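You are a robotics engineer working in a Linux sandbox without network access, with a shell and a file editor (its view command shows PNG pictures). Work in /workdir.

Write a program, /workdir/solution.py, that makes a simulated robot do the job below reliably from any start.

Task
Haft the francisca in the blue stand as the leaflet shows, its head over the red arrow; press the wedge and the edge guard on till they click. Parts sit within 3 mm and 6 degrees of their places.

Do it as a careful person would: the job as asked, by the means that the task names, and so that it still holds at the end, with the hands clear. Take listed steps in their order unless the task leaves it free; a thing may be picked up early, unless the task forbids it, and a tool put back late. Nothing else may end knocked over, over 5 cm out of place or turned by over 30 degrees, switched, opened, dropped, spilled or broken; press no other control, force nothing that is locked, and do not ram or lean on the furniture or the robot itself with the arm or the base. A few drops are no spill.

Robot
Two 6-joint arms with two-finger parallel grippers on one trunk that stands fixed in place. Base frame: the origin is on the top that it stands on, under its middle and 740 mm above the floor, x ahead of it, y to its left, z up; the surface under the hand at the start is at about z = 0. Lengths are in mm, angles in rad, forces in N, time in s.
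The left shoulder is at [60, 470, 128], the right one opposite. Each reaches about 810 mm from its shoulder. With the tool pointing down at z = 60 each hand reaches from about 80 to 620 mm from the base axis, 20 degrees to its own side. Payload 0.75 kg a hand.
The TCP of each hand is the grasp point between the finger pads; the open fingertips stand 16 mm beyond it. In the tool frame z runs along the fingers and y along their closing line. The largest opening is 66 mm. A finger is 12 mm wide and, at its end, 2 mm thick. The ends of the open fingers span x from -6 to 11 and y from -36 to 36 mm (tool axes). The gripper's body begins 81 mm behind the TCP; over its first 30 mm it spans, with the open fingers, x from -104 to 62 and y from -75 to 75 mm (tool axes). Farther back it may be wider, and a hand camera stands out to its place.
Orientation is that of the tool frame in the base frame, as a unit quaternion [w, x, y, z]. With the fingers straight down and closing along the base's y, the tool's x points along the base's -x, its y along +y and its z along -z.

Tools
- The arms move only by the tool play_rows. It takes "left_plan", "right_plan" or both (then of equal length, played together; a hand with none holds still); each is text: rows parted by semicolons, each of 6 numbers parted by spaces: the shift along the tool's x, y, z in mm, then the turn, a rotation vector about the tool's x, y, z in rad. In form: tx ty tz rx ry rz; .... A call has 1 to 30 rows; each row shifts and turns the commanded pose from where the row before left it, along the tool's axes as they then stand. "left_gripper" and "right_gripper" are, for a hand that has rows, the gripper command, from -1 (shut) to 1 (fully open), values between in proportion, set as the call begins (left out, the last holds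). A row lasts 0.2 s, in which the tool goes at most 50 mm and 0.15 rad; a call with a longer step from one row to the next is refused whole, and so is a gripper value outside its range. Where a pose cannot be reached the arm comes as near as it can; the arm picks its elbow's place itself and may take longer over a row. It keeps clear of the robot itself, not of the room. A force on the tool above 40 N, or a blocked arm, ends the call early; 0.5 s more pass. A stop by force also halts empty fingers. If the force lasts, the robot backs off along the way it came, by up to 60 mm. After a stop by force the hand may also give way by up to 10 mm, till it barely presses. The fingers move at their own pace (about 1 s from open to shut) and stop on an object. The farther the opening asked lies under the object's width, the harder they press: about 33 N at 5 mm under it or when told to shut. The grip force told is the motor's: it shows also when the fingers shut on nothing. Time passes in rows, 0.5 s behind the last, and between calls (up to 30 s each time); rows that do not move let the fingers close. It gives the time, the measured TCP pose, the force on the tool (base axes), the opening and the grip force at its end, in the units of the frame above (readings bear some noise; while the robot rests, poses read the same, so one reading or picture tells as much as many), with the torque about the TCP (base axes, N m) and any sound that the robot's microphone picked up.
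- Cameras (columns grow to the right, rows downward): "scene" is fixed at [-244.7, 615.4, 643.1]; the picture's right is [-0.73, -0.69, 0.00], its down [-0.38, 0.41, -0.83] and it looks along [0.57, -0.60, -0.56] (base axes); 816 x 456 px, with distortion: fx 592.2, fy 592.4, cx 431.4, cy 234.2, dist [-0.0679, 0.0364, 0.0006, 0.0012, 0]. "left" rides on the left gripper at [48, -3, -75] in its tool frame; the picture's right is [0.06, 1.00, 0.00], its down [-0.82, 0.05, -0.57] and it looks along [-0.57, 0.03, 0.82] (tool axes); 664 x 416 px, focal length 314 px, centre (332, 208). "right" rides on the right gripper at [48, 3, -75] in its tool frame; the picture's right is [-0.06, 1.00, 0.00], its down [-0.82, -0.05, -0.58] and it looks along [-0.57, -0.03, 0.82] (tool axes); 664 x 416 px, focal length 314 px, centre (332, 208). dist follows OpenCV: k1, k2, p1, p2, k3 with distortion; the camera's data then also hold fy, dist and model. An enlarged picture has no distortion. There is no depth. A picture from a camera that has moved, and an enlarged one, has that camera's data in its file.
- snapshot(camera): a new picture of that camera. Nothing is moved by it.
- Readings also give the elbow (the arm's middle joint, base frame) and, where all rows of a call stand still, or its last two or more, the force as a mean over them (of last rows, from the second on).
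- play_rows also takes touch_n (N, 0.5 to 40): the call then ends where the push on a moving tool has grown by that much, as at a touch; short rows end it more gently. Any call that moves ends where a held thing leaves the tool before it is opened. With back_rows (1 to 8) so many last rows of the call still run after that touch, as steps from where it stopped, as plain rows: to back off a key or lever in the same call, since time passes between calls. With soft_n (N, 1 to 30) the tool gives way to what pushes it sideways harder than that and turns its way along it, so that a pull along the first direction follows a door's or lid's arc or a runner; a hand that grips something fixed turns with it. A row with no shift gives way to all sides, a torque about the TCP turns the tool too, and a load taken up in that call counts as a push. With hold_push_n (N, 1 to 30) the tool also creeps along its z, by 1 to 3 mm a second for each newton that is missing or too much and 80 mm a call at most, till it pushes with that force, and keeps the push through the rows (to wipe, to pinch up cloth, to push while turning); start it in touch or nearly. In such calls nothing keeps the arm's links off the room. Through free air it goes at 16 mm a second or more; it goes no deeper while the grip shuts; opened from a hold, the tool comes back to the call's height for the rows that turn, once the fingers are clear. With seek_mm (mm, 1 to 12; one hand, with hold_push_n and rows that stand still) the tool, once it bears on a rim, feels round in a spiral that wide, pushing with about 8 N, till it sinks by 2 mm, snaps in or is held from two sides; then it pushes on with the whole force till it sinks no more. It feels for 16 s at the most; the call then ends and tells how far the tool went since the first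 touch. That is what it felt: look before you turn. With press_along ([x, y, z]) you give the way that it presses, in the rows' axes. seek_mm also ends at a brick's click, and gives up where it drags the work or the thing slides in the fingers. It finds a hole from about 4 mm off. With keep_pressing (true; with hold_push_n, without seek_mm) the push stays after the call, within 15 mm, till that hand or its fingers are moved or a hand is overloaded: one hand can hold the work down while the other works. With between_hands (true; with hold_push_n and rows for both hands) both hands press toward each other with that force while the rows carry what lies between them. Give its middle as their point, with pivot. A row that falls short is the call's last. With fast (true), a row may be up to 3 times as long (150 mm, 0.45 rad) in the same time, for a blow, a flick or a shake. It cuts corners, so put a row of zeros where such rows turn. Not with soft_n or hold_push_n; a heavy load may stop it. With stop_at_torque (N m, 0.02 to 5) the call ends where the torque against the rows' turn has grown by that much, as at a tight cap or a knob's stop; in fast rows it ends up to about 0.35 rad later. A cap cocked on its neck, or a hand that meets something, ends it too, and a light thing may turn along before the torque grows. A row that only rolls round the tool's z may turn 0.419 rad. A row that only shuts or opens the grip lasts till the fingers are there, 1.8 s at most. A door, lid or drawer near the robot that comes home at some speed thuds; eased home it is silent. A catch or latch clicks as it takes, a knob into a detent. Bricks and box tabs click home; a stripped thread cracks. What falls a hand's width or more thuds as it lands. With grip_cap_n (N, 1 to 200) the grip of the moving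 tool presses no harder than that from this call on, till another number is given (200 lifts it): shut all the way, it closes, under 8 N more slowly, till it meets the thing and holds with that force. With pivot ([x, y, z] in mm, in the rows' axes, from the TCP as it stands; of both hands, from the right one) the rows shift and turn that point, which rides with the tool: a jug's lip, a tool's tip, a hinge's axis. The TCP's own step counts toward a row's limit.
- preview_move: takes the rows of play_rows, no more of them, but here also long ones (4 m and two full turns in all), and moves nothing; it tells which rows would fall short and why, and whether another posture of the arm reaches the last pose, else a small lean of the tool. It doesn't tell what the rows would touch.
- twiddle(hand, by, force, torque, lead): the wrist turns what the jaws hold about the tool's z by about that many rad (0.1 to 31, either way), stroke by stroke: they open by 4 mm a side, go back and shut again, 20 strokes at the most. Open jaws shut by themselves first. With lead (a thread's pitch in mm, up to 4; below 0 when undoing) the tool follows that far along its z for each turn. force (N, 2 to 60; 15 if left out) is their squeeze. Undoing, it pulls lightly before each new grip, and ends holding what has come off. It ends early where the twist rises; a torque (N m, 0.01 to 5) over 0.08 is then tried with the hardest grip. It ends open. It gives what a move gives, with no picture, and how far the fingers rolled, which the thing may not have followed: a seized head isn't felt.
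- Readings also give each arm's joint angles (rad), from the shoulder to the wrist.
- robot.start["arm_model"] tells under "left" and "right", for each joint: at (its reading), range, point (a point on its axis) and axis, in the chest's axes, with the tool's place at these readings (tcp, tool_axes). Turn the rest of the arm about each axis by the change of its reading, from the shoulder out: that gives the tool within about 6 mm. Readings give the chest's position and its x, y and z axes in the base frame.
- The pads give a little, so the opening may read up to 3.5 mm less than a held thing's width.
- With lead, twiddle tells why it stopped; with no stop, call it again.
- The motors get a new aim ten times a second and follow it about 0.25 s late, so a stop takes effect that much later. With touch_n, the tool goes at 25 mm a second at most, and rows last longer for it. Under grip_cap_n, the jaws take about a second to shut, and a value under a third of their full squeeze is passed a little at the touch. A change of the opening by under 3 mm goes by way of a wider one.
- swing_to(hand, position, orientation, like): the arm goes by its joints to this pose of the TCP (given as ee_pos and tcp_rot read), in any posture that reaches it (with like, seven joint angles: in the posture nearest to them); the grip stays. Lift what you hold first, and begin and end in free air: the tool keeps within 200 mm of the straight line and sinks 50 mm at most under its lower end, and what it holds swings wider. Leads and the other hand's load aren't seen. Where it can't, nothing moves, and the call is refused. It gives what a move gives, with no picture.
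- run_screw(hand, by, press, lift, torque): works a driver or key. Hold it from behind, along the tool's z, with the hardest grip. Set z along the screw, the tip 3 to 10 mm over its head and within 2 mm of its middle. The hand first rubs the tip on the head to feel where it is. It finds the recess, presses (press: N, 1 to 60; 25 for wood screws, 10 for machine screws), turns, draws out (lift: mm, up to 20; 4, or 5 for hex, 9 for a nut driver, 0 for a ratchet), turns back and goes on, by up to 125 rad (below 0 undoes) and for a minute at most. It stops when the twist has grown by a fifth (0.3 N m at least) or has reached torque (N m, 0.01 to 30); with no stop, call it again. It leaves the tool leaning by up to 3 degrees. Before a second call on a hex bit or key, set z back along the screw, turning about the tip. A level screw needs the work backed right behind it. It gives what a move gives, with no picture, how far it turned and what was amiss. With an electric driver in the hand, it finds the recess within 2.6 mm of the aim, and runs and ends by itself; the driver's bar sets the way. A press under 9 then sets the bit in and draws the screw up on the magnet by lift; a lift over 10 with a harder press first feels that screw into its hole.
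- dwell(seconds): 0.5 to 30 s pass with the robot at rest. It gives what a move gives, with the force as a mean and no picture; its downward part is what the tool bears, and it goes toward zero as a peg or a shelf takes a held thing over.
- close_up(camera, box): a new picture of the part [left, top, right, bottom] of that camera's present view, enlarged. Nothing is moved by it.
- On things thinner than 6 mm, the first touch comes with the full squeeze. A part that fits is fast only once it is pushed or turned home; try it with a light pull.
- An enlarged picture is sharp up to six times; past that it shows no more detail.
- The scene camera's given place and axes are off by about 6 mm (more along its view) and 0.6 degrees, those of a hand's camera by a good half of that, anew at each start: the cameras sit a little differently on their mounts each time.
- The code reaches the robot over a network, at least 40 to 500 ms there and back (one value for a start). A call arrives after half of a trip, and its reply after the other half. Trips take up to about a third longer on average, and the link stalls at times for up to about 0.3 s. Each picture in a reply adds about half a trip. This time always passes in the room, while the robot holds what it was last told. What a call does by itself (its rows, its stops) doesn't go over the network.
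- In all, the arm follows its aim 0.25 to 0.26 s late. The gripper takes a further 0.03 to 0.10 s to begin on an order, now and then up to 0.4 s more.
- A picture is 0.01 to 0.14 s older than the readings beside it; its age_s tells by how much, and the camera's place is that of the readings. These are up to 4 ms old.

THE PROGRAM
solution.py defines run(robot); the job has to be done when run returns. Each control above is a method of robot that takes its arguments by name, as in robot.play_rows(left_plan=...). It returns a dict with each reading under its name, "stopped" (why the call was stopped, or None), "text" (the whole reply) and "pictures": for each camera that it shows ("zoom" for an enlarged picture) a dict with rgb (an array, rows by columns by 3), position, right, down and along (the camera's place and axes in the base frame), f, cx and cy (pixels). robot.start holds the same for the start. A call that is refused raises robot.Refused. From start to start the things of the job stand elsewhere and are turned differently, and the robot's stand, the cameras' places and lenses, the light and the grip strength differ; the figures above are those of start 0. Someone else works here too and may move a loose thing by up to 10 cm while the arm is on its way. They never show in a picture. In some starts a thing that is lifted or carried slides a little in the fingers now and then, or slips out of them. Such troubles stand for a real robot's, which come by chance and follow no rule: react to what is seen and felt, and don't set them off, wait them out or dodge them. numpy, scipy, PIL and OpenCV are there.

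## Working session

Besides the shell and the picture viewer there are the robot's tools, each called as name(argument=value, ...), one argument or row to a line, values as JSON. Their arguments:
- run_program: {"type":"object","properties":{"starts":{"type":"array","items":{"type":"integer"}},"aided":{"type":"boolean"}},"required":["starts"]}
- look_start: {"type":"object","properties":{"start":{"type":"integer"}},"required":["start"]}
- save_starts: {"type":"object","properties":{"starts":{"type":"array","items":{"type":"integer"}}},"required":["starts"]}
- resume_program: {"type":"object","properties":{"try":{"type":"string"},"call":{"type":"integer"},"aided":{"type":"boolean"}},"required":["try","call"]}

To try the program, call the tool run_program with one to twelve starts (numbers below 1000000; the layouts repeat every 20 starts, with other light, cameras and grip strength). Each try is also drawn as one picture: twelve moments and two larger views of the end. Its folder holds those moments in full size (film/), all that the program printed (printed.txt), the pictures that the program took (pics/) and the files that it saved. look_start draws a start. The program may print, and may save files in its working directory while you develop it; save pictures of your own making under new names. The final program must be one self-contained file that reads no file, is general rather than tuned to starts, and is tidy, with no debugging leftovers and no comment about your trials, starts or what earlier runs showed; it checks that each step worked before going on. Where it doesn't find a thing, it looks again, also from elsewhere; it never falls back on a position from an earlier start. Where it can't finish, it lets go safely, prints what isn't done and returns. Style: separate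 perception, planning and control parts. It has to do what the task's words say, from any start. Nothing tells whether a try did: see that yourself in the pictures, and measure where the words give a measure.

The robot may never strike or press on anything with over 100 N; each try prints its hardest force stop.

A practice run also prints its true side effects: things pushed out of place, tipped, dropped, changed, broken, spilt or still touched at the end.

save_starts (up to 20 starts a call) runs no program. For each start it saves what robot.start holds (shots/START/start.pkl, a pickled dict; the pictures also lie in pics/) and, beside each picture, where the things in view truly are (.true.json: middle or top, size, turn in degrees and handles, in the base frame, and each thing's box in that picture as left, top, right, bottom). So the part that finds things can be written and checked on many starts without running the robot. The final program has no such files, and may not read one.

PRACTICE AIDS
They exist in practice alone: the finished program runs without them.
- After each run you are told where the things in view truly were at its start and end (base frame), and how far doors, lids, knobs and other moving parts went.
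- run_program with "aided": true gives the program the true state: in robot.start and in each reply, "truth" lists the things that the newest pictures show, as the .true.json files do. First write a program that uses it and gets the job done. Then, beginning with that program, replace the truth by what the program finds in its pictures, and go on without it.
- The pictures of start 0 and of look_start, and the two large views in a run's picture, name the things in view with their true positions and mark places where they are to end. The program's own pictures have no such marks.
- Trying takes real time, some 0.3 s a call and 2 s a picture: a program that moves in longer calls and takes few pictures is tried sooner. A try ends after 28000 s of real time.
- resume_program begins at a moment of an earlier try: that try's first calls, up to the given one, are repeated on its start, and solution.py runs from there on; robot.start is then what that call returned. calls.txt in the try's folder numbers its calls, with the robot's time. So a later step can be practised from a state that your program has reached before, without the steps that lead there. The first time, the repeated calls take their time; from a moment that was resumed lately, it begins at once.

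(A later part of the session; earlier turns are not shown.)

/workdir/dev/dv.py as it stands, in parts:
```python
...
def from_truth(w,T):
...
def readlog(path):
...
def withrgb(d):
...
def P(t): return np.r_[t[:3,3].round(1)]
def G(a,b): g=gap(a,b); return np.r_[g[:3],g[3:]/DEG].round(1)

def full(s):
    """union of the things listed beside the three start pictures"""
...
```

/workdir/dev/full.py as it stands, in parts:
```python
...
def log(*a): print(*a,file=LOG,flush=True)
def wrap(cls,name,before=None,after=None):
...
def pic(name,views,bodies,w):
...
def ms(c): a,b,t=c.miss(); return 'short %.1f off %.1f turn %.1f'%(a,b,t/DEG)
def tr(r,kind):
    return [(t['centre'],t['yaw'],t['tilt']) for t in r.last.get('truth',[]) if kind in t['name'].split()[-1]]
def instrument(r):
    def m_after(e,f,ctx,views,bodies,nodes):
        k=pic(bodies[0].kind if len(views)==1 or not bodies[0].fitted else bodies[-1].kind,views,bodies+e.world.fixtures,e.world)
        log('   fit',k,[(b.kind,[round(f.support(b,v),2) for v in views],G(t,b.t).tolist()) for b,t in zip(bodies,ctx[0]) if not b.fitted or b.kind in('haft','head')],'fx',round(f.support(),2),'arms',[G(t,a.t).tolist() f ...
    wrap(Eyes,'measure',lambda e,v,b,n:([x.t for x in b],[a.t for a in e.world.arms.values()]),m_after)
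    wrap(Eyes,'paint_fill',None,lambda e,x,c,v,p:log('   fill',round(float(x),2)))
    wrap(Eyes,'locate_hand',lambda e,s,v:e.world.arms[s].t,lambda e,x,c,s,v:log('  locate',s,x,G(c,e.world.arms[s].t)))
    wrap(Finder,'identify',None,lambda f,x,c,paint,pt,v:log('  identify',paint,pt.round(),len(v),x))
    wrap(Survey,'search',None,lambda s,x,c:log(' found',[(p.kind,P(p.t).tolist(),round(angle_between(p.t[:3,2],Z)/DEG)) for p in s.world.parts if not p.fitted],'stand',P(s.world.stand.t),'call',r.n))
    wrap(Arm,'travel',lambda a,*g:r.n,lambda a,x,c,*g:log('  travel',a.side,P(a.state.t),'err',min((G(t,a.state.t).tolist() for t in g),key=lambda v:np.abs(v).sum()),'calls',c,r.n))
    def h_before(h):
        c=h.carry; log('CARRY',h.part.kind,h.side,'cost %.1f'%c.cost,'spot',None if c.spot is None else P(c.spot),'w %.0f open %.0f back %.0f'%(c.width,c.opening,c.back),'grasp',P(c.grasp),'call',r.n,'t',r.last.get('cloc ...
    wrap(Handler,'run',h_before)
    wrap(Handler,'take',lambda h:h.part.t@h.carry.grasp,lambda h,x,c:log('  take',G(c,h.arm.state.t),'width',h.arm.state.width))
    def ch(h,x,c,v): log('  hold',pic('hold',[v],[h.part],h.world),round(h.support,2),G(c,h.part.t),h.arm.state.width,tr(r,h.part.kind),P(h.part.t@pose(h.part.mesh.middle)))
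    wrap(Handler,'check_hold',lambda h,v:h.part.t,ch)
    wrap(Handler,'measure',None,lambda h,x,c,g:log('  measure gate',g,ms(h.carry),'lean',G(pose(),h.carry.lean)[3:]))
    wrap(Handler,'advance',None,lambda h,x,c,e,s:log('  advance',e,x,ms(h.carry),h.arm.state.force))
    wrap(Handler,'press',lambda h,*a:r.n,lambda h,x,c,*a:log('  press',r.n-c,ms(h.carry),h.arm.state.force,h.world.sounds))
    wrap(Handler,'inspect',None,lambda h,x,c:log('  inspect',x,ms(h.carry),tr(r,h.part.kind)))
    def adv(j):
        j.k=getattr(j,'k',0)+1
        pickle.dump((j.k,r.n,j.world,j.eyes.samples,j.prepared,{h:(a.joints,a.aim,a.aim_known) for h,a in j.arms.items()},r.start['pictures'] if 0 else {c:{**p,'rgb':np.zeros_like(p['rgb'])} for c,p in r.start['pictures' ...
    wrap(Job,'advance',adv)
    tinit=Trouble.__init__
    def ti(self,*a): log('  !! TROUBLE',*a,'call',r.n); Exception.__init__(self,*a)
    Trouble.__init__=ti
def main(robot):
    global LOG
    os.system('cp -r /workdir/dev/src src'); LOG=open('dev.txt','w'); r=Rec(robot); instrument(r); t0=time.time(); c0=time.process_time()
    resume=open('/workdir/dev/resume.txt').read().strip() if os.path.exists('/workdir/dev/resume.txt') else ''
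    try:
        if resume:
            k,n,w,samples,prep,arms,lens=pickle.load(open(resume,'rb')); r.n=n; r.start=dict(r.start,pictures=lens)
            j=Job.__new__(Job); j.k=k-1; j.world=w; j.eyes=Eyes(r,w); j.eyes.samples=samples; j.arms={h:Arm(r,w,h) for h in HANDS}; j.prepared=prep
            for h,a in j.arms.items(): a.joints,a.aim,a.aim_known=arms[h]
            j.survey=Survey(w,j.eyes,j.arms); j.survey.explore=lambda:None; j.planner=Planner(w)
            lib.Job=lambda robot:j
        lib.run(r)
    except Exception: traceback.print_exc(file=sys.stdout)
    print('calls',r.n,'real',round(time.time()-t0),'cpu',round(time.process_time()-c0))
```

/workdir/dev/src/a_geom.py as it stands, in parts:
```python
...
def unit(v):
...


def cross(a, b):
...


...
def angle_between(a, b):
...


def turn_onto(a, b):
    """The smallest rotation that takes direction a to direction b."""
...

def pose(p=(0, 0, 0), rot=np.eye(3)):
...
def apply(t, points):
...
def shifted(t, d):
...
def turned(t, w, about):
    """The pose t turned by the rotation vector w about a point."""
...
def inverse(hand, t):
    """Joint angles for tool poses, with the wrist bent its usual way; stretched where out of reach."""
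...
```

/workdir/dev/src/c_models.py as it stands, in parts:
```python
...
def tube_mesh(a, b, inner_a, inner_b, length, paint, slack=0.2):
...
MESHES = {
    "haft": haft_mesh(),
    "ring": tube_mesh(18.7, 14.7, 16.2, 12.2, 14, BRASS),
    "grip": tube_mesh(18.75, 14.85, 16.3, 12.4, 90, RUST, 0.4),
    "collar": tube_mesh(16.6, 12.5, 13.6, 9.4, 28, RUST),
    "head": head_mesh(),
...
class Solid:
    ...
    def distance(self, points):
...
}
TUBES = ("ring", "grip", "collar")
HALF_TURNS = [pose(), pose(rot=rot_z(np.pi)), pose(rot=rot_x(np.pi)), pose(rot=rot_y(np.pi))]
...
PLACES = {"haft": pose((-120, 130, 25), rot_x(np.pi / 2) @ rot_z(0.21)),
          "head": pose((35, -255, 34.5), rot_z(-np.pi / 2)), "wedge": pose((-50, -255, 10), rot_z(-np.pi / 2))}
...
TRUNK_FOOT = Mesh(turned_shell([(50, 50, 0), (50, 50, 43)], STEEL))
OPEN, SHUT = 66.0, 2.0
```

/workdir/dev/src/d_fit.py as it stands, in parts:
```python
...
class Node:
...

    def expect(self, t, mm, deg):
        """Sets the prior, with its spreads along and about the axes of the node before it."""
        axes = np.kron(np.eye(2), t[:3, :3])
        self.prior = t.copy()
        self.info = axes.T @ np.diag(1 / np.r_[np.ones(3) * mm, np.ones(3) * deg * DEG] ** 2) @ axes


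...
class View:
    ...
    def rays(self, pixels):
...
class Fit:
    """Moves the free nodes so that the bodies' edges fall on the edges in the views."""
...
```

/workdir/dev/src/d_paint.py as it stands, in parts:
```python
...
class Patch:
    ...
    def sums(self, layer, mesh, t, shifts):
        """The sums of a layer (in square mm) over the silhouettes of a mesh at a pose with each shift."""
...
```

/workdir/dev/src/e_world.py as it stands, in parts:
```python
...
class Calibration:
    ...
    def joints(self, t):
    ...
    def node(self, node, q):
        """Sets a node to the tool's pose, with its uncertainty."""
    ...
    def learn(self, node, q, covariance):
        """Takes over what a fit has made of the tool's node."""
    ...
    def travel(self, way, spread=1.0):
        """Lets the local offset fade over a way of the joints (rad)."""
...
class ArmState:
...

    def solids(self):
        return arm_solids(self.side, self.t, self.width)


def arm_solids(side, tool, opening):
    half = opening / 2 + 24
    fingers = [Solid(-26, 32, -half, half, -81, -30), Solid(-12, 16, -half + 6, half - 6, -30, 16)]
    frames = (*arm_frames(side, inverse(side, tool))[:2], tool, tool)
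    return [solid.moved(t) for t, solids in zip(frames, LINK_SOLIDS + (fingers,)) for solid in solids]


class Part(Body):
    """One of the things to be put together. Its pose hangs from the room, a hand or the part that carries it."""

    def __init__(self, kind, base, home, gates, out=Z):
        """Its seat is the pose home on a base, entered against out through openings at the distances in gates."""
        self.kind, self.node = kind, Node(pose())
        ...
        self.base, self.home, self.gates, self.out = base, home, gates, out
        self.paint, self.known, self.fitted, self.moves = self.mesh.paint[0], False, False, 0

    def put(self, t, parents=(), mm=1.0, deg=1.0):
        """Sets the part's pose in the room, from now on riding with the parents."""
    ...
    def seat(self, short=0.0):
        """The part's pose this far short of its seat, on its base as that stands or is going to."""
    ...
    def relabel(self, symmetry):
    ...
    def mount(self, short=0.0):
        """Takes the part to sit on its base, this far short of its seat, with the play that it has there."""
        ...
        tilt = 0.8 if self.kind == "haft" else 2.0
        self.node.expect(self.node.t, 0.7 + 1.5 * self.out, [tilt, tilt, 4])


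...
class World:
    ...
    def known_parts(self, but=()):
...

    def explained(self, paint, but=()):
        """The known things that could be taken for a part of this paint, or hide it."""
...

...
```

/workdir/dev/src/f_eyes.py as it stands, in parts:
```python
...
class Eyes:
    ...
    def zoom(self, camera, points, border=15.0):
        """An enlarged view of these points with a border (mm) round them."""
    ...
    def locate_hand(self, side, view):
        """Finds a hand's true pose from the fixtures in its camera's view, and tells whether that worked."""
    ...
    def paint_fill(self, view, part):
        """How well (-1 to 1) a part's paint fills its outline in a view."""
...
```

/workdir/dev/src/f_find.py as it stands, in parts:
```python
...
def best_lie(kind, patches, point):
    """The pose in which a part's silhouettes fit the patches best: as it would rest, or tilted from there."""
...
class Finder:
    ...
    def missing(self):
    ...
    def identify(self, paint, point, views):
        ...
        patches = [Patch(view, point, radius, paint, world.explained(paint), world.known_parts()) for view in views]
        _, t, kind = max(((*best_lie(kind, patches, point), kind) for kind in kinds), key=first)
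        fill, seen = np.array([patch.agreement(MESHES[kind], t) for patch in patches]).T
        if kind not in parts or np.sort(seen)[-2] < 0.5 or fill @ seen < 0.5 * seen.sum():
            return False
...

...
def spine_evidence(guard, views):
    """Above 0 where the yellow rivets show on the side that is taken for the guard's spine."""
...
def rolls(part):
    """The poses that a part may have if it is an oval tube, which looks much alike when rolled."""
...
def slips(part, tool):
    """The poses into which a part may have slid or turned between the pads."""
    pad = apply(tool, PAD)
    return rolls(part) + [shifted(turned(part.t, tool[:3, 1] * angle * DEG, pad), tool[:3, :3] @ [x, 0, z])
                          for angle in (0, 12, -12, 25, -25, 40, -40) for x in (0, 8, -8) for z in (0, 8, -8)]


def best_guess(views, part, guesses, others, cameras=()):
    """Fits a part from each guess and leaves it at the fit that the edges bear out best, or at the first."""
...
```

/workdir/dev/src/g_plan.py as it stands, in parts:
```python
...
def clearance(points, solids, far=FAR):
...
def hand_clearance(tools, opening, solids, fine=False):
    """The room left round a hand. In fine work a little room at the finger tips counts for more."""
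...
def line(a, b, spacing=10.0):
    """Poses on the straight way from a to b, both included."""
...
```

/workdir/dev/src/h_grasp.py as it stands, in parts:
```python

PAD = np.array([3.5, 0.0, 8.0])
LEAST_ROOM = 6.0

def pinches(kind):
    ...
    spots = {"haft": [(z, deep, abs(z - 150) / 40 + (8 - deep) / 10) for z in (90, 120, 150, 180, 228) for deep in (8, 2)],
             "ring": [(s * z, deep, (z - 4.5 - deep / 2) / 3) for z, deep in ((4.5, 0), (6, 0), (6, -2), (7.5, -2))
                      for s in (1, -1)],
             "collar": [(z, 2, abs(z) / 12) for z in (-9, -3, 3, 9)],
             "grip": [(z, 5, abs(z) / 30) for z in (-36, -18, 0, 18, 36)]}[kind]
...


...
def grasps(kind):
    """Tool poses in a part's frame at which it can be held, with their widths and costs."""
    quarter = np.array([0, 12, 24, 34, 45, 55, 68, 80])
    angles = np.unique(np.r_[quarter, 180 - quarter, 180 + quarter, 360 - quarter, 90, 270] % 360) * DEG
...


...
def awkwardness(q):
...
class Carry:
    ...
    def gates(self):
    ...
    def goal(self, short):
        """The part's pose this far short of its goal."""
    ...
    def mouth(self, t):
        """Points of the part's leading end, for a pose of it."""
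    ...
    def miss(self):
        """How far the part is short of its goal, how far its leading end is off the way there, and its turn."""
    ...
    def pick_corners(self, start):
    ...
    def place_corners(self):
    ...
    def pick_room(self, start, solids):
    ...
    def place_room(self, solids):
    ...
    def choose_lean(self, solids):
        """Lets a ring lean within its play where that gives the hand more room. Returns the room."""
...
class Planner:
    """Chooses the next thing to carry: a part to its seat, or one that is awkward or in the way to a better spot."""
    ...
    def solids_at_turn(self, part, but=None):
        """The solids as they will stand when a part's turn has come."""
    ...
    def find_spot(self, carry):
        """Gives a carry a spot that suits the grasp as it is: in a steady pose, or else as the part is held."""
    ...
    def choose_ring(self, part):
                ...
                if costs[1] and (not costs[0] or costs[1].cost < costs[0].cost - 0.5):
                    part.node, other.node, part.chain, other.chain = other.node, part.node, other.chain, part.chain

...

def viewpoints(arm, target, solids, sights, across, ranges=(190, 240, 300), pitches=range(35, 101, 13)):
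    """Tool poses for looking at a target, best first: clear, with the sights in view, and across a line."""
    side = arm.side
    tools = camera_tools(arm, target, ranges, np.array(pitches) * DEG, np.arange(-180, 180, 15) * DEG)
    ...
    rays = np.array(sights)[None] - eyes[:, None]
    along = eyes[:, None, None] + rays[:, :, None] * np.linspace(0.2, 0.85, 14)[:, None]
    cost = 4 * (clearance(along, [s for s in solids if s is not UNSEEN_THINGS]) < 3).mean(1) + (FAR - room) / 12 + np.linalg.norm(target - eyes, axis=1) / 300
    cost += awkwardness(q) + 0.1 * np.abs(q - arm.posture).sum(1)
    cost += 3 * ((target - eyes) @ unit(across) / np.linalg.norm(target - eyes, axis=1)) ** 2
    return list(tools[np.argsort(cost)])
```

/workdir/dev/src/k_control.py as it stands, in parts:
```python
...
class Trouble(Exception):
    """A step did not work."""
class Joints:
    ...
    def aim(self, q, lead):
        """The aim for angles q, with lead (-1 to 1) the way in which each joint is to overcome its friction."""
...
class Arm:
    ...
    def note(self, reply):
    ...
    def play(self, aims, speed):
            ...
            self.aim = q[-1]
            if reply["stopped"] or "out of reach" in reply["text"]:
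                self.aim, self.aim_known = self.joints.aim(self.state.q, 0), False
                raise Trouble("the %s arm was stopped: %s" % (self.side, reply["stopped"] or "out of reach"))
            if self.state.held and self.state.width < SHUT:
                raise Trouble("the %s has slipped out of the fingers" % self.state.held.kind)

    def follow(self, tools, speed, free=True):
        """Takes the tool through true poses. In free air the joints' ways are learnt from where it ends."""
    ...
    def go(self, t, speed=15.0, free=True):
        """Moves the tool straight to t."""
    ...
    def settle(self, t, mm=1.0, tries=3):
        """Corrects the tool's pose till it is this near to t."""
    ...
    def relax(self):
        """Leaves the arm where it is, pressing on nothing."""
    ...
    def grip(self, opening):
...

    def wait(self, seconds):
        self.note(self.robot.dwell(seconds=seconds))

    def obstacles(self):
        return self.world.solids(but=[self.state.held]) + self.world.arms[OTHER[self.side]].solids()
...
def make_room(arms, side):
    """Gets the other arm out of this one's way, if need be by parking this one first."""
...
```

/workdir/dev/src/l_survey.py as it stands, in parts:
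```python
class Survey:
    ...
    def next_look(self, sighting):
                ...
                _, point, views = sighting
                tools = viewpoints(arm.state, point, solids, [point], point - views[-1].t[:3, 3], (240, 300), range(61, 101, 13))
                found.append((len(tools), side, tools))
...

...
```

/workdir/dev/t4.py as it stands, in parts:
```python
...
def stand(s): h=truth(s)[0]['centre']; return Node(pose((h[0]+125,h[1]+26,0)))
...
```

```bash
cd /workdir/dev; python3 - <<'EOF'
def sub(f,*pairs):
    s=open('src/'+f).read()
    for a,b in pairs:
        assert s.count(a)==1,(f,a,s.count(a))
        s=s.replace(a,b)
    open('src/'+f,'w').write(s)
open('sub.py','w').write('''def sub(f,*pairs):
    f=f if '/' in f else '/workdir/dev/src/'+f
    s=open(f).read()
    for a,b in pairs:
        assert s.count(a)==1,(f,a,s.count(a))
        s=s.replace(a,b)
    open(f,'w').write(s)
''')
sub('c_models.py',("tube_mesh(18.75, 14.85,","tube_mesh(18.85, 14.95,"),("tube_mesh(16.6, 12.5,","tube_mesh(16.7, 12.6,"))
sub('d_fit.py',('''    def expect(self, t, mm, deg):
        """Sets the prior, with its spreads along and about the axes of the node before it."""
        axes = np.kron(np.eye(2), t[:3, :3])
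''','''    def expect(self, t, mm, deg, pivot=None):
        """Sets the prior, with its spreads along and about the axes of the node before it, at a pivot."""
        axes = np.kron(np.eye(2), t[:3, :3])
        if pivot is not None:
            axes[:3, 3:] = cross(t[:3, :3].T, pivot - t[:3, 3]).T
'''))
sub('h_grasp.py',('''             "ring": [(s * z, deep, (z - 4.5 - deep / 2) / 3) for z, deep in ((4.5, 0), (6, 0), (6, -2), (7.5, -2))
                      for s in (1, -1)],
''','''             "ring": [(s * z, deep, cost) for z, deep, cost in ((4.3, 1, 0), (4.5, 0, 0.8), (5.8, 0, 2.5)) for s in (1, -1)],
'''),
('''def viewpoints(arm, target, solids, sights, across, ranges=(190, 240, 300), pitches=range(35, 101, 13)):
    """Tool poses for looking at a target, best first: clear, with the sights in view, and across a line."""
''','''def viewpoints(arm, sights, solids, across=None, along=None, ranges=(190, 240, 300), pitches=range(35, 101, 13)):
    """Tool poses for looking at some points, best first: clear, with them in view, and across or along a line."""
    target = np.mean(sights, 0)
'''),
('''    along = eyes[:, None, None] + rays[:, :, None] * np.linspace(0.2, 0.85, 14)[:, None]
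    cost = 4 * (clearance(along, [s for s in solids if s is not UNSEEN_THINGS]) < 3).mean(1) + (FAR - room) / 12 + np.linalg.norm(target - eyes, axis=1) / 300
    cost += awkwardness(q) + 0.1 * np.abs(q - arm.posture).sum(1)
    cost += 3 * ((target - eyes) @ unit(across) / np.linalg.norm(target - eyes, axis=1)) ** 2
''','''    between = eyes[:, None, None] + rays[:, :, None] * np.linspace(0.2, 0.85, 14)[:, None]
    spans = np.linalg.norm(target - eyes, axis=1)
    cost = 4 * (clearance(between, [solid for solid in solids if solid is not UNSEEN_THINGS]) < 3).mean(1)
    cost += (FAR - room) / 12 + spans / 300 + awkwardness(q) + 0.1 * np.abs(q - arm.posture).sum(1)
    for direction, weight in ((across, 3), (along, -4)):
        if direction is not None:
            cost += weight * ((target - eyes) @ unit(direction) / spans) ** 2
'''))
sub('l_survey.py',("viewpoints(arm.state, point, solids, [point], point - views[-1].t[:3, 3], (240, 300), range(61, 101, 13))",
"viewpoints(arm.state, [point], solids, point - views[-1].t[:3, 3], None, (240, 300), range(61, 101, 13))"))
sub('f_find.py',("    return rolls(part) + [shifted(turned(part.t, tool[:3, 1] * angle * DEG, pad), tool[:3, :3] @ [x, 0, z])\n                          for angle",
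"    return [shifted(turned(part.t, tool[:3, 1] * angle * DEG, pad), tool[:3, :3] @ [x, 0, z])\n            for angle"),
('''        _, t, kind = max(((*best_lie(kind, patches, point), kind) for kind in kinds), key=first)
''','''        found = [(*best_lie(kind, patches, point), kind) for kind in kinds]
        for kind in set(kinds) & set(PLACES):
            t = world.stand.t @ PLACES[kind]
            if np.linalg.norm(apply(t, MESHES[kind].middle) - point) < MESHES[kind].radius:
                found.append((sum(patch.sums(patch.evidence, MESHES[kind], t, np.zeros((1, 3)))[0] for patch in patches), t, kind))
        _, t, kind = max(found, key=first)
'''))
sub('e_world.py',('''    def solids(self):
        return arm_solids(self.side, self.t, self.width)
''','''    def solids(self):
        return arm_solids(self.side, self.t, self.width)

    def hold(self, part):
        """Takes a part to be between the pads, where it can slide and swivel but hardly turn otherwise."""
        part.put(part.t, [self.node])
        part.node.expect(part.node.t, 2, [0.8, 4, 0.8], PAD)
        self.held = part

    def let_go(self):
        self.held.put(self.held.t)
        self.held = None
'''),("[tilt, tilt, 4])","[tilt, tilt, 3])"))
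sub('h_grasp.py',("PAD = np.array([3.5, 0.0, 8.0])\n",""))
sub('c_models.py',("OPEN, SHUT = 66.0, 2.0\n","OPEN, SHUT = 66.0, 2.0\nPAD = np.array([3.5, 0.0, 8.0])\n"))
sub('k_control.py',('''            if reply["stopped"] or "out of reach" in reply["text"]:
                self.aim, self.aim_known = self.joints.aim(self.state.q, 0), False
                raise Trouble("the %s arm was stopped: %s" % (self.side, reply["stopped"] or "out of reach"))
            if self.state.held and self.state.width < SHUT:
                raise Trouble("the %s has slipped out of the fingers" % self.state.held.kind)
''','''            if reply["stopped"] or "out of reach" in reply["text"]:
                self.aim, self.aim_known = self.joints.aim(self.state.q, 0), False
                raise Trouble("the %s arm was stopped: %s" % (self.side, reply["stopped"] or "out of reach"))
            if self.state.held and self.state.width < SHUT:
                raise Trouble("the %s has slipped out of the fingers" % self.state.held.kind)
'''),('''    def wait(self, seconds):
        self.note(self.robot.dwell(seconds=seconds))

''',''))
EOF
cat > src/m_handle.py <<'EOF'


class Handler:
    """Does one carry: picks the part up, takes it to its goal, lets go and checks the outcome."""

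    def __init__(self, world, eyes, arms, planner, carry):
        self.world, self.eyes, self.arms, self.planner, self.carry = world, eyes, arms, planner, carry
        self.part, self.side, self.arm = carry.part, carry.side, arms[carry.side]
        self.pinch, self.watched, self.support, self.heard = carry.grasp, False, 0.0, len(world.sounds)

    def run(self):
        make_room(self.arms, self.side)
        if self.pick():
            if self.carry.spot is None:
                self.fit()
            else:
                self.set_down()

    def solids(self):
        return self.world.solids([self.part])

    def lose(self, why):
        self.part.put(self.part.t)
        self.part.known = False
        raise Trouble("the %s %s" % (self.part.kind, why))

    # Picking up

    def sight(self, view):
        """Measures the part where it lies in a view of the hand's own camera."""
        part, before = self.part, self.arm.state.t
        fit = self.eyes.measure([view], [part], [part.node])
        if fit.support(part) + self.eyes.paint_fill(view, part) / 3 < 0.6:
            self.arm.state.node.t = before
            self.lose("is not where it was thought to be")
        self.eyes.learn(fit)

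    def examine(self):
        """Looks at a tube end on, since from the side it can hardly be told how its oval is turned."""
        part = self.part
        end = max(apply(part.t, np.outer((1, -1), Z) * part.mesh.high), key=lambda point: point[2])
        tools = viewpoints(self.arm.state, [end], self.world.solids(), along=part.t[:3, 2], ranges=(150, 190, 240))
        self.arm.travel(*tools[:6])
        view = self.eyes.zoom(self.side, apply(part.t, part.mesh.v), 25)
        upright = abs(part.t[2, 2]) > np.cos(DEG)
        part.put(part.t, mm=[3, 3, 0.5 if upright else 2], deg=[0.5, 0.5, 12] if upright else 8)
        best_guess([view], part, rolls(part), self.world.known_parts() + self.world.fixtures)
        self.sight(view)
        part.put(part.t, mm=[2, 2, 0.5 if upright else 2], deg=[0.5, 0.5, 0.8] if upright else 1.5)
        part.examined = True

    def pick(self):
        """Takes the part and lifts it. Returns False where a close look calls for another plan."""
        part, arm, carry = self.part, self.arm, self.carry
        part.relabel(carry.symmetry)
        start, solids = part.t, self.planner.solids_at_turn(part) if carry.spot is None else self.solids()

        def as_planned():
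            return distance(start, part.t)[1] < 20 * DEG and carry.pick_room(part.t, solids)[0] > 3.5

        arm.grip(carry.opening)
        if part.kind in TUBES and not part.examined:
            self.examine()
            if not as_planned():
                return False
        arm.travel(carry.pick_corners(part.t)[0])
        self.sight(self.eyes.view(self.side))
        if not as_planned():
            return False
        if distance(arm.state.t, carry.pick_corners(part.t)[0])[0] > 6:
            arm.go(carry.pick_corners(part.t)[0])
        arm.go(part.t @ carry.grasp @ pose(-22 * Z))
        self.sight(self.eyes.view(self.side))
        self.take()
        arm.go(shifted(arm.state.t, (carry.back + 20) * Z), 5.0 if part.kind in PLACES else 10.0, free=False)
        self.check_hold(self.eyes.view(self.side))
        return True

    def take(self):
        part, arm, carry = self.part, self.arm, self.carry
        tool, part.examined = part.t @ self.pinch, False
        arm.go(tool @ pose(-8 * Z), 10.0)
        arm.go(tool, 6.0)
        arm.settle(tool, 1.2, 2)
        arm.grip(0)
        if not max(carry.width - 5, SHUT) < arm.state.width < carry.width + (2 if part.kind in TUBES else 5):
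            self.lose("is not between the fingers as it should be")
        arm.state.hold(part)
        carry.grasp = inv(part.node.t)

    def check_hold(self, view):
        """Finds how the part lies in the fingers, looking farther afield if it seems to have slid."""
        part, others = self.part, self.world.known_parts() + self.world.fixtures
        support = Fit([view], [part], [part.node], (5, 2.5, 1.2), others).support()
        if support < max(0.8 * self.support, 0.45):
            support = best_guess([view], part, slips(part, self.arm.state.t), others)
        self.support, self.carry.grasp = support, inv(part.node.t)
        if support < 0.3:
            raise Trouble("the %s cannot be made out in the fingers" % part.kind)

    # Setting down

    def set_down(self):
        """Puts the part on the carry's spot, or on another one if the grasp does not suit that."""
        part, arm, carry = self.part, self.arm, self.carry
        for _ in range(3):
            suits = carry.spot is not None and carry.place_room(self.solids())[0] > 3
            if not suits and not self.planner.find_spot(carry):
                raise Trouble("there is no spot for the " + part.kind)
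            if distance(arm.state.t, carry.tool(carry.hover))[0] < 12:
                break
            arm.travel(carry.tool(carry.hover))
            self.check_hold(self.eyes.view(self.side))
        arm.go(carry.tool(8), 10.0)
        self.press(4.0, 15)
        self.release()
        part.put(carry.spot, mm=[3, 3, 1], deg=[0.5, 0.5, 3])
        part.moves += 1
        self.sight(self.eyes.view(self.side))

    def press(self, lag, beyond):
        """Goes on past the goal in short steps till the part lags this far behind, or clicks."""
        heard = len(self.world.sounds)
        for short in np.arange(-1.0, -beyond, -4):
            self.arm.go(self.carry.tool(short), 3.0, free=False) if short == -1 else self.arm.follow(
                [self.carry.tool(short)], 4.0, free=False)
            if self.carry.miss()[0] - short > lag or "snap" in self.world.sounds[heard:]:
                return

    def release(self):
        self.arm.relax()
        self.arm.state.let_go()
        self.back_off(self.arm.state.width + 11)

    def back_off(self, opening):
        self.arm.grip(opening)
        self.arm.go(self.arm.state.t @ pose(-self.carry.back * Z), 12.0)

    # Fitting

    def watch(self):
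        """Brings the other hand's camera to where it sees the part's way in from another side."""
        carry, other = self.carry, self.arms[OTHER[self.side]]
        sights = [carry.mouth(carry.goal(gate)).mean(0) for gate in carry.gates]
        ghosts = [solid for tool in [*line(carry.tool(carry.hover), carry.tool(0), 60), carry.place_corners()[-1]]
                  for solid in arm_solids(self.side, tool, OPEN / 2)]
        eye = (carry.tool(carry.gates[0]) @ self.arm.state.mount.t)[:3, 3]
        tools = viewpoints(other.state, sights, self.solids() + ghosts, across=sights[0] - eye)
        with contextlib.suppress(Trouble):
            other.travel(*tools[:6])
            self.watched = True
            self.eyes.locate_hand(other.side, self.eyes.view(other.side))

    def views(self, points):
        camera = OTHER[self.side] if self.watched else "scene"
        return [self.eyes.view(self.side), self.eyes.zoom(camera, points, 30)]

    def measure(self, gate):
        """Measures the part in the fingers against the things that it goes on."""
        part, carry = self.part, self.carry
        views = self.views(np.vstack([carry.mouth(carry.goal(gate + d)) for d in (-20, 30)]))
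        bodies = [part] + self.world.fitted_parts()
        self.check_hold(views[0])
        self.eyes.learn(self.eyes.measure(views, bodies, [body.node for body in bodies]))
        if part.kind == "guard" and spine_evidence(part, views[1:]) < -0.5:
            part.relabel(HALF_TURNS[2])
        carry.grasp = inv(part.node.t)
        self.check_room()

    def check_room(self):
        if self.carry.choose_lean(self.solids()) < 2:
            raise Trouble("the %s does not lie in the fingers as it should" % self.part.kind)

    def align(self, gate):
        """Holds the part just before an opening, and corrects it till it is seen to be in line."""
        carry = self.carry
        for _ in range(4):
            tool = carry.tool(gate + 14)
            self.arm.go(tool, 8.0)
            self.measure(gate)
            shift, turn = distance(tool, carry.tool(gate + 14))
            if shift < 3 and turn < 3 * DEG:
                break
        for count, short in enumerate((9, 5, 12, 8, 4, 10, 6, 3)):
            _, off, turn = carry.miss()
            if off < 1.0 + 0.2 * count and turn < (2 + 0.3 * count) * DEG:
                return
            self.arm.go(carry.tool(gate + short), 5.0)
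        raise Trouble("the %s cannot be brought in line" % self.part.kind)

    def advance(self, end, speed):
        """Moves the part along its way in. Where it catches, it is moved round a little under a light push."""
        arm, carry = self.arm, self.carry
        start = carry.miss()[0]
        for short in np.linspace(start, end, int(abs(start - end) / 45) + 2)[1:]:
            arm.go(carry.tool(short), speed, free=False)
            if carry.miss()[0] - short > 7:
                tool, out = carry.tool(short), carry.goal(1)[:3, 3] - carry.goal(0)[:3, 3]
                circle = turn_onto(Z, out) @ rot_z(np.arange(17) * np.pi / 4) @ X
                arm.follow(shifted(tool, circle.reshape(-1, 3) * np.r_[np.linspace(1.5, 4, 16), 0][:, None]), 1.5, free=False)
            if carry.miss()[0] - short > 7:
                return False
        return True

    def enter(self):
        """Threads the part through its openings till it is just short of its seat."""
        for gate in self.carry.gates:
            if gate != self.carry.gates[0] and not self.advance(gate + 22, 12.0):
                return False
            for _ in range(3):
                self.align(gate)
                if self.advance(max(gate - 12, 10), 4.0):
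                    break
            else:
                return False
        return self.part.kind in CLICKING or self.advance(7, 12.0)

    def withdraw(self):
        short, off, _ = self.carry.miss()
        if short < self.carry.hover - 10 and off < 15:
            self.arm.go(shifted(self.arm.state.t, self.carry.goal(self.carry.hover)[:3, 3] - self.carry.goal(short)[:3, 3]),
                        8.0, free=False)

    def inspect(self):
        """Measures the part on its base, and tells whether it is there at all."""
        part, bodies = self.part, [self.part] + self.world.fitted_parts()
        views = self.views(apply(part.seat(), part.mesh.v))
        for shorts in ([0], np.arange(0, part.gates[0] + 1, 6)):
            part.mount()
            if len(shorts) > 1:
                best_guess(views, part, [part.seat(short) for short in shorts], bodies)
            fit = self.eyes.measure(views, bodies, [body.node for body in bodies])
            if fit.support(part) > 0.4:
                self.eyes.learn(fit)
                return True
        return False

    def press_home(self, effort):
        self.press(*((25 + 8 * effort, 45) if self.part.kind in CLICKING else (4 + 4 * effort, 25)))
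        self.release()

    def verify(self):
        """Checks that the part sits as it should, and takes it again to set it right if it does not."""
        part, carry = self.part, self.carry
        for count in range(4):
            if not self.inspect():
                self.lose("is not to be seen in its place")
            short, _, turn = carry.miss()
            clicked = [sound for sound in self.world.sounds[self.heard:] if sound in ("snap", "pop")][-1:] == ["snap"]
            if abs(short) < 2 + count / 2 and turn < (4 + count) * DEG and (clicked or part.kind not in CLICKING):
                part.fitted = True
                return
            if count < 3:
                self.arm.travel(part.t @ self.pinch @ pose(-carry.back * Z))
                self.take()
                self.arm.go(carry.tool(max(short, 0) + 4), 4.0, free=False)
                self.advance(5, 6.0)
                self.press_home(count + 1)
        raise Trouble("the %s does not go home" % part.kind)

    def fit(self):
        self.check_room()
        self.arm.travel(self.carry.tool(self.carry.hover))
        self.watch()
        if not self.enter():
            raise Trouble("the %s catches on its way in" % self.part.kind)
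        self.press_home(0)
        self.verify()

    # After trouble

    def recover(self):
        """Leaves the hand empty and clear, with the part put down, fitted after all, or noted as missing."""
        part, arm, carry = self.part, self.arm, self.carry
        if arm.state.held:
            arm.grip(0)
        if arm.state.held and arm.state.width >= SHUT:
            if carry.spot is None:
                self.withdraw()
            make_room(self.arms, self.side)
            self.set_down()
        elif arm.state.held:
            in_line = carry.spot is None and carry.miss()[1] < 15
            arm.state.let_go()
            part.known = False
            self.back_off(carry.opening)
            if in_line:
                self.verify()
        elif distance(arm.state.t, part.t @ self.pinch)[0] < carry.back - 10:
            self.back_off(carry.opening)
EOF
python3 - <<'EOF'
import sys; sys.path.insert(0,'/workdir/dev')
from sub import sub
sub('c_models.py',('TUBES = ("ring", "grip", "collar")','TUBES, CLICKING = ("ring", "grip", "collar"), ("wedge", "guard")'))
sub('e_world.py',("self.paint, self.known, self.fitted, self.moves = self.mesh.paint[0], False, False, 0",
"self.paint, self.moves = self.mesh.paint[0], 0\n        self.known = self.examined = self.fitted = False"),
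('''    def explained(self''','''    def fitted_parts(self):
        return [part for part in self.parts if part.fitted]

    def explained(self'''))
sub('m_handle.py',('''            self.arm.go(self.carry.tool(short), 3.0, free=False) if short == -1 else self.arm.follow(
                [self.carry.tool(short)], 4.0, free=False)
''','''            self.arm.follow([self.carry.tool(short)], 3.0, free=False)
'''),("        self.part.known = False\n        raise","        self.part.known = self.part.examined = False\n        raise"))
sub('h_grasp.py',("part.node, other.node, part.chain, other.chain = other.node, part.node, other.chain, part.chain",
"""for name in ("node", "chain", "examined", "moves"):
                        vars(part)[name], vars(other)[name] = vars(other)[name], vars(part)[name]"""))
sub('/workdir/dev/full.py',("def tr(r,kind):\n    return [(t['centre'],t['yaw'],t['tilt']) for t in r.last.get('truth',[]) if kind in t['name'].split()[-1]]",
'''TR={}
def tr(r,p):
    """estimate less truth"""
    c=apply(p.t,p.mesh.middle); T=[t for t in r.last.get('truth',[]) if p.kind==t['name'].split()[-1]]
    if not T: return ''
    t=min(T,key=lambda t:np.linalg.norm(c-t['centre'])); y=np.arctan2(p.t[1,0],p.t[0,0])/DEG; tilt=angle_between(p.t[:3,2],Z*np.sign(p.t[2,2]))/DEG
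    return 'E%s y%.0f t%.0f/%s'%((c-t['centre']).round(1),(y-t['yaw']+90)%180-90,tilt,t['tilt'])'''),
("[(b.kind,[round(f.support(b,v),2) for v in views],G(t,b.t).tolist()) for b,t in zip(bodies,ctx[0]) if not b.fitted or b.kind in('haft','head')],'fx',round(f.support(),2),'arms',[G(t,a.t).tolist() for a,t in zip(e.world.arms.values(),ctx[1]) if a.node in f.free])",
 "*['%s %s %s'%(b.kind,np.array([f.support(b,v) for v in views]),tr(r,b)) for b,t in zip(bodies,ctx[0]) if not b.fitted or b is bodies[0].base],'all %.2f'%f.support(),'arm',*['%.1f/%.1f'%(distance(t,a.t)[0],distance(t,a.t)[1]/DEG) for a,t in zip(e.world.arms.values(),ctx[1]) if a.node in f.free])"),
("k=pic(bodies[0].kind if len(views)==1 or not bodies[0].fitted else bodies[-1].kind,","k=pic(bodies[0].kind,"),
("[(p.kind,P(p.t).tolist(),round(angle_between(p.t[:3,2],Z)/DEG)) for p in s.world.parts if not p.fitted]","*['\\n    %s %s %s'%(p.kind,P(p.t),tr(r,p)) for p in s.world.parts if not p.fitted and p.kind not in PLACES]"),
("log('  hold',pic('hold',[v],[h.part],h.world),round(h.support,2),G(c,h.part.t),h.arm.state.width,tr(r,h.part.kind),P(h.part.t@pose(h.part.mesh.middle)))",
 "log('   hold',pic('hold',[v],[h.part],h.world) if sys._getframe(2).f_code.co_name!='measure' else '',round(h.support,2),G(c,h.part.t),h.arm.state.width,tr(r,h.part))"),
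(",ms(h.carry),tr(r,h.part.kind)))",",ms(h.carry)))\n    wrap(Handler,'align',lambda h,g:r.n,lambda h,x,c,g:log('  aligned',r.n-c,ms(h.carry)))"),
("log('  travel',a.side,P(a.state.t),'err',min((G(t,a.state.t).tolist() for t in g),key=lambda v:np.abs(v).sum()),'calls',c,r.n)","log('  travel',a.side,P(a.state.t).round(),'err %.1f'%min(distance(t,a.state.t)[0] for t in g),'call',r.n)"),
("'lean',G(pose(),h.carry.lean)[3:]","'lean %.0f'%(distance(pose(),h.carry.lean)[1]/DEG)"),
)
EOF
python3 t30.py 17 0 2>&1 | tail -22
```

```text
17 13 |; haft l 0.8; ring l 2.0; grip r 0.0; ring r 3.6; collar l 0.8; head r 0.7; wedge r 1.8; guard r 0.0
0 82 collar>[  80 -120   14] r 0.2; !!ring; |; haft r 1.0; !!ring; grip l 0.4; ring l 4.0; collar r 0.6; head r 0.0; wedge r 1.0; guard r 0.0
```

```bash
cd /workdir/dev; cat t30.py; cat > /tmp/q.py <<'EOF'
import sys; sys.path.insert(0,'/workdir/dev')
from dv import *
L=readlog('/workdir/runs/028_start17/log.pkl'); st=withrgb(L[0][2])
for lay in (0,17):
    w=World(st,st['pictures']); from_truth(w,full(lay)); p=w.parts[1]; pl=Planner(w); so=pl.solids_at_turn(p)
    tools,widths,costs=grasps('ring')
    for sym in SYMMETRIES['ring'][:1]:
        T=p.seat()@sym@tools
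        room=hand_clearance(T,widths+10,so,True)
        for side in HANDS:
            aw=awkwardness(inverse(side,T)); hov=awkwardness(inverse(side,p.seat(274)@tools))
            ok=np.nonzero((room>3)&np.isfinite(aw+hov))[0]
            print(lay,side,len(ok),P(w.stand.t))
            for i in ok[np.argsort(-room[ok])][:14]:
                print('   room %.1f cost %.1f w %.0f pitch %.0f head %.0f camz %.1f aw %.1f %.1f'%(room[i],costs[i],widths[i],np.arcsin(-T[i,2,2])/DEG,np.arctan2(T[i,1,2],T[i,0,2])/DEG,T[i,2,0],aw[i],hov[i]))
EOF
python3 /tmp/q.py
```

```text
from dv import *
hp=lambda t:(round(np.arctan2(t[1,2],t[0,2])/DEG),round(-np.arcsin(t[2,2])/DEG))
for s in map(int,sys.argv[1:]):
    st=pickle.load(open(f'../shots/{s}/start.pkl','rb')); w=World(st,st['pictures']); from_truth(w,full(s)); pl=Planner(w); t0=time.time(); log=[]
    def do(c):
        p=c.part; log.append('%s%s %s %.1f'%(p.kind,'' if c.spot is None else '>'+str(P(c.spot).round().astype(int)),c.side[0],c.cost))
        if c.spot is None: p.put(p.seat()); p.fitted=True
        else: p.put(c.spot); p.moves+=1
    for p in w.parts:
        pl.choose_ring(p)
        for k in range(5):
            c=pl.next_carry(p)
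            if c is None: log.append('!!'+p.kind); break
            if c.spot is None: break
            do(c)
    log.append('|')
    for p in w.parts:
        while not p.fitted:
            c=pl.next_carry(p)
            if c is None: log.append('!!'+p.kind); p.put(p.seat()); p.fitted=True; break
            do(c)
    print(s,round(time.time()-t0),'; '.join(log),flush=True)
0 left 50 [315. -20.   0.]
   room 18.9 cost 2.7 w 37 pitch 34 head 0 camz -0.8 aw 0.0 0.1
   room 18.4 cost 1.0 w 37 pitch 34 head 0 camz -0.8 aw 0.0 0.1
   room 17.8 cost 0.2 w 37 pitch 34 head 0 camz -0.8 aw 0.0 0.1
   room 15.8 cost 1.5 w 32 pitch 34 head -120 camz -0.8 aw 0.0 0.0
   room 15.8 cost 3.1 w 32 pitch 34 head -120 camz -0.8 aw 0.0 0.0
   room 15.7 cost 2.7 w 30 pitch 34 head -105 camz -0.8 aw 0.0 0.0
   room 15.7 cost 1.0 w 30 pitch 34 head -105 camz -0.8 aw 0.0 0.0
   room 15.0 cost 0.7 w 32 pitch 34 head -120 camz -0.8 aw 0.0 0.0
   room 14.9 cost 0.2 w 30 pitch 34 head -105 camz -0.8 aw 0.0 0.0
   room 12.8 cost 3.4 w 34 pitch 24 head -135 camz -0.9 aw 0.0 0.7
   room 12.8 cost 2.7 w 30 pitch 24 head -105 camz -0.9 aw 0.0 0.0
   room 12.8 cost 3.1 w 32 pitch 24 head -120 camz -0.9 aw 0.0 0.0
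   room 12.8 cost 2.9 w 37 pitch 34 head -15 camz -0.8 aw 0.0 0.0
   room 11.5 cost 1.5 w 32 pitch 24 head -120 camz -0.9 aw 0.0 0.0
0 right 69 [315. -20.   0.]
   room 18.9 cost 2.7 w 37 pitch 34 head 0 camz -0.8 aw 0.0 0.0
   room 18.4 cost 1.0 w 37 pitch 34 head 0 camz -0.8 aw 0.0 0.0
   room 17.8 cost 0.2 w 37 pitch 34 head 0 camz -0.8 aw 0.0 0.0
   room 16.2 cost 3.4 w 34 pitch 34 head 135 camz -0.8 aw 0.0 0.2
   room 16.2 cost 1.7 w 34 pitch 34 head 135 camz -0.8 aw 0.0 0.2
   room 15.9 cost 2.5 w 29 pitch 34 head 90 camz -0.8 aw 0.0 0.0
   room 15.8 cost 3.1 w 32 pitch 34 head 120 camz -0.8 aw 0.0 0.0
   room 15.8 cost 1.4 w 32 pitch 34 head 120 camz -0.8 aw 0.0 0.0
   room 15.7 cost 0.8 w 29 pitch 34 head 90 camz -0.8 aw 0.0 0.0
   room 15.7 cost 2.7 w 30 pitch 34 head 105 camz -0.8 aw 0.0 0.0
   room 15.7 cost 1.0 w 30 pitch 34 head 105 camz -0.8 aw 0.0 0.0
   room 15.4 cost 0.9 w 34 pitch 34 head 135 camz -0.8 aw 0.0 0.2
   room 15.0 cost 0.6 w 32 pitch 34 head 120 camz -0.8 aw 0.0 0.0
   room 14.9 cost 0.2 w 30 pitch 34 head 105 camz -0.8 aw 0.0 0.0
17 left 98 [315.  80.   0.]
   room 18.9 cost 1.0 w 37 pitch 34 head 0 camz -0.8 aw 0.0 0.0
   room 18.9 cost 2.7 w 37 pitch 34 head 0 camz -0.8 aw 0.0 0.0
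   room 18.1 cost 0.2 w 37 pitch 34 head 0 camz -0.8 aw 0.0 0.0
   room 17.8 cost 1.2 w 37 pitch 34 head 15 camz -0.8 aw 0.0 0.0
   room 17.8 cost 2.9 w 37 pitch 34 head 15 camz -0.8 aw 0.0 0.0
   room 17.8 cost 1.2 w 37 pitch 34 head -15 camz -0.8 aw 0.0 0.0
   room 17.8 cost 2.9 w 37 pitch 34 head -15 camz -0.8 aw 0.0 0.0
   room 17.0 cost 0.4 w 37 pitch 34 head 15 camz -0.8 aw 0.0 0.0
   room 17.0 cost 0.4 w 37 pitch 34 head -15 camz -0.8 aw 0.0 0.0
   room 16.9 cost 3.2 w 36 pitch 34 head 30 camz -0.8 aw 0.0 0.4
   room 16.9 cost 1.5 w 36 pitch 34 head -150 camz -0.8 aw 0.0 0.9
   room 16.9 cost 1.5 w 36 pitch 34 head -30 camz -0.8 aw 0.0 0.0
   room 16.9 cost 3.2 w 36 pitch 34 head -30 camz -0.8 aw 0.0 0.0
   room 16.9 cost 3.2 w 36 pitch 34 head -150 camz -0.8 aw 0.0 0.9
17 right 49 [315.  80.   0.]
   room 17.8 cost 1.2 w 37 pitch 34 head 15 camz -0.8 aw 0.0 0.9
   room 17.8 cost 2.9 w 37 pitch 34 head 15 camz -0.8 aw 0.0 1.0
   room 17.0 cost 0.4 w 37 pitch 34 head 15 camz -0.8 aw 0.0 0.9
   room 16.9 cost 1.5 w 36 pitch 34 head 30 camz -0.8 aw 0.0 0.0
   room 16.9 cost 3.2 w 36 pitch 34 head 30 camz -0.8 aw 0.0 0.0
   room 16.2 cost 1.7 w 34 pitch 34 head 45 camz -0.8 aw 0.5 0.0
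   room 16.2 cost 3.4 w 34 pitch 34 head 45 camz -0.8 aw 0.5 0.0
   room 16.1 cost 0.8 w 36 pitch 34 head 30 camz -0.8 aw 0.0 0.0
   room 15.9 cost 2.5 w 29 pitch 34 head 90 camz -0.8 aw 0.2 0.0
   room 15.9 cost 0.8 w 29 pitch 34 head 90 camz -0.8 aw 0.2 0.0
   room 15.7 cost 1.0 w 30 pitch 34 head 105 camz -0.8 aw 0.0 0.0
   room 15.7 cost 2.7 w 30 pitch 34 head 105 camz -0.8 aw 0.0 0.0
   room 15.4 cost 0.9 w 34 pitch 34 head 45 camz -0.8 aw 0.5 0.0
   room 15.1 cost 0.0 w 29 pitch 34 head 90 camz -0.8 aw 0.2 0.0
```

```bash
cd /workdir/dev; python3 - <<'EOF'
from sub import sub
sub('h_grasp.py',("quarter = np.array([0, 12, 24, 34, 45, 55, 68, 80])","quarter = np.array([0, 12, 24, 34, 45, 55, 68, 80] + [37] * (kind == \"ring\"))"))
EOF
(python3 t30.py 0 1 2 3 4 5 6 7 8 9 > /tmp/a.txt 2>&1 &  python3 t30.py 10 11 12 13 14 15 16 17 18 19 >/tmp/b.txt 2>&1; wait); cat /tmp/a.txt /tmp/b.txt
```

```text
0 13 |; haft r 1.0; ring r 3.9; grip l 0.4; ring l 4.0; collar l 0.2; head r 0.0; wedge r 1.0; guard r 0.0
1 13 collar>[140 140  14] l 0.2; |; haft l 0.8; ring l 5.3; grip l 0.2; ring l 4.0; collar l 0.3; head r 0.4; wedge r 1.4; guard r 0.4
2 12 |; haft l 0.8; ring l 3.9; grip l 0.9; ring l 4.1; collar l 0.2; head r 0.7; wedge r 1.8; guard r 0.0
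3 12 |; haft r 2.1; ring r 3.7; grip r 0.3; ring l 2.8; collar l 0.3; head r 0.1; wedge r 1.2; guard r 0.0
4 19 collar>[ 440 -260   14] r 0.2; ring>[ 40 140   7] l 4.3; |; haft l 1.0; ring r 3.9; grip r 0.2; ring l 2.8; collar r 0.6; head r 0.4; wedge r 1.4; guard r 0.0
5 9 |; haft l 0.8; ring l 3.5; grip r 0.2; ring l 3.7; collar l 0.6; head r 0.4; wedge r 1.4; guard r 0.0
6 12 grip>[ 500 -440   45] r 2.0; |; haft r 1.0; ring r 2.2; grip r 0.2; ring l 3.5; collar l 0.5; head r 0.0; wedge r 1.0; guard r 0.0
7 20 ring>[ 40 160   7] l 4.1; |; haft r 3.1; ring r 4.1; grip l 1.2; ring l 2.8; collar r 0.2; head r 0.0; wedge r 1.2; guard r 0.0
8 11 |; haft r 1.6; ring l 5.1; grip l 1.5; ring l 4.2; collar l 1.2; head r 0.0; wedge r 1.2; guard r 0.0
9 11 |; haft l 1.0; ring r 2.3; grip l 0.7; ring l 3.5; collar l 0.8; head r 0.4; wedge r 1.4; guard r 0.0
10 18 |; haft r 1.6; ring l 3.2; grip l 1.3; ring l 3.2; collar l 1.0; head r 0.0; wedge r 1.2; guard r 2.0
11 14 grip>[ 60 160  45] l 0.4; |; haft l 0.8; ring l 3.6; grip l 0.6; ring r 1.9; collar l 0.3; head r 0.7; wedge r 1.8; guard r 2.1
12 13 |; haft l 1.0; ring l 4.6; grip l 0.8; ring l 2.7; collar l 0.4; head r 0.4; wedge r 1.4; guard r 0.0
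13 13 grip>[ 80 140  45] l 3.5; |; haft r 1.0; ring r 2.0; grip l 0.2; ring l 2.6; collar l 0.8; head r 0.0; wedge r 1.0; guard r 0.0
14 9 |; haft l 0.8; ring l 3.7; grip l 0.8; ring l 2.2; collar r 0.7; head r 0.4; wedge r 1.0; guard r 0.0
15 11 |; haft l 1.0; ring l 4.5; grip l 3.0; ring l 3.0; collar l 1.3; head r 0.7; wedge r 1.4; guard r 0.0
16 31 ring>[ 380 -220    7] r 2.1; grip>[ 40 200  45] l 2.1; collar>[ 380 -320   14] r 2.3; |; haft r 1.6; ring r 4.2; grip r 1.3; ring r 4.9; collar r 0.5; head r 0.0; wedge r 1.2; guard r 0.0
17 11 |; haft l 0.8; ring l 2.0; grip r 0.0; ring l 2.4; collar l 0.8; head r 0.7; wedge r 1.8; guard r 0.0
18 8 |; haft l 0.8; ring l 3.2; grip l 1.0; ring r 2.2; collar l 0.6; head r 0.4; wedge r 1.2; guard r 0.0
19 8 guard>[ 120 -140   49] r 3.6; |; haft l 0.8; ring l 4.1; grip l 0.2; ring r 3.1; collar l 0.5; head r 0.7; wedge l 3.4; guard r 0.2
```

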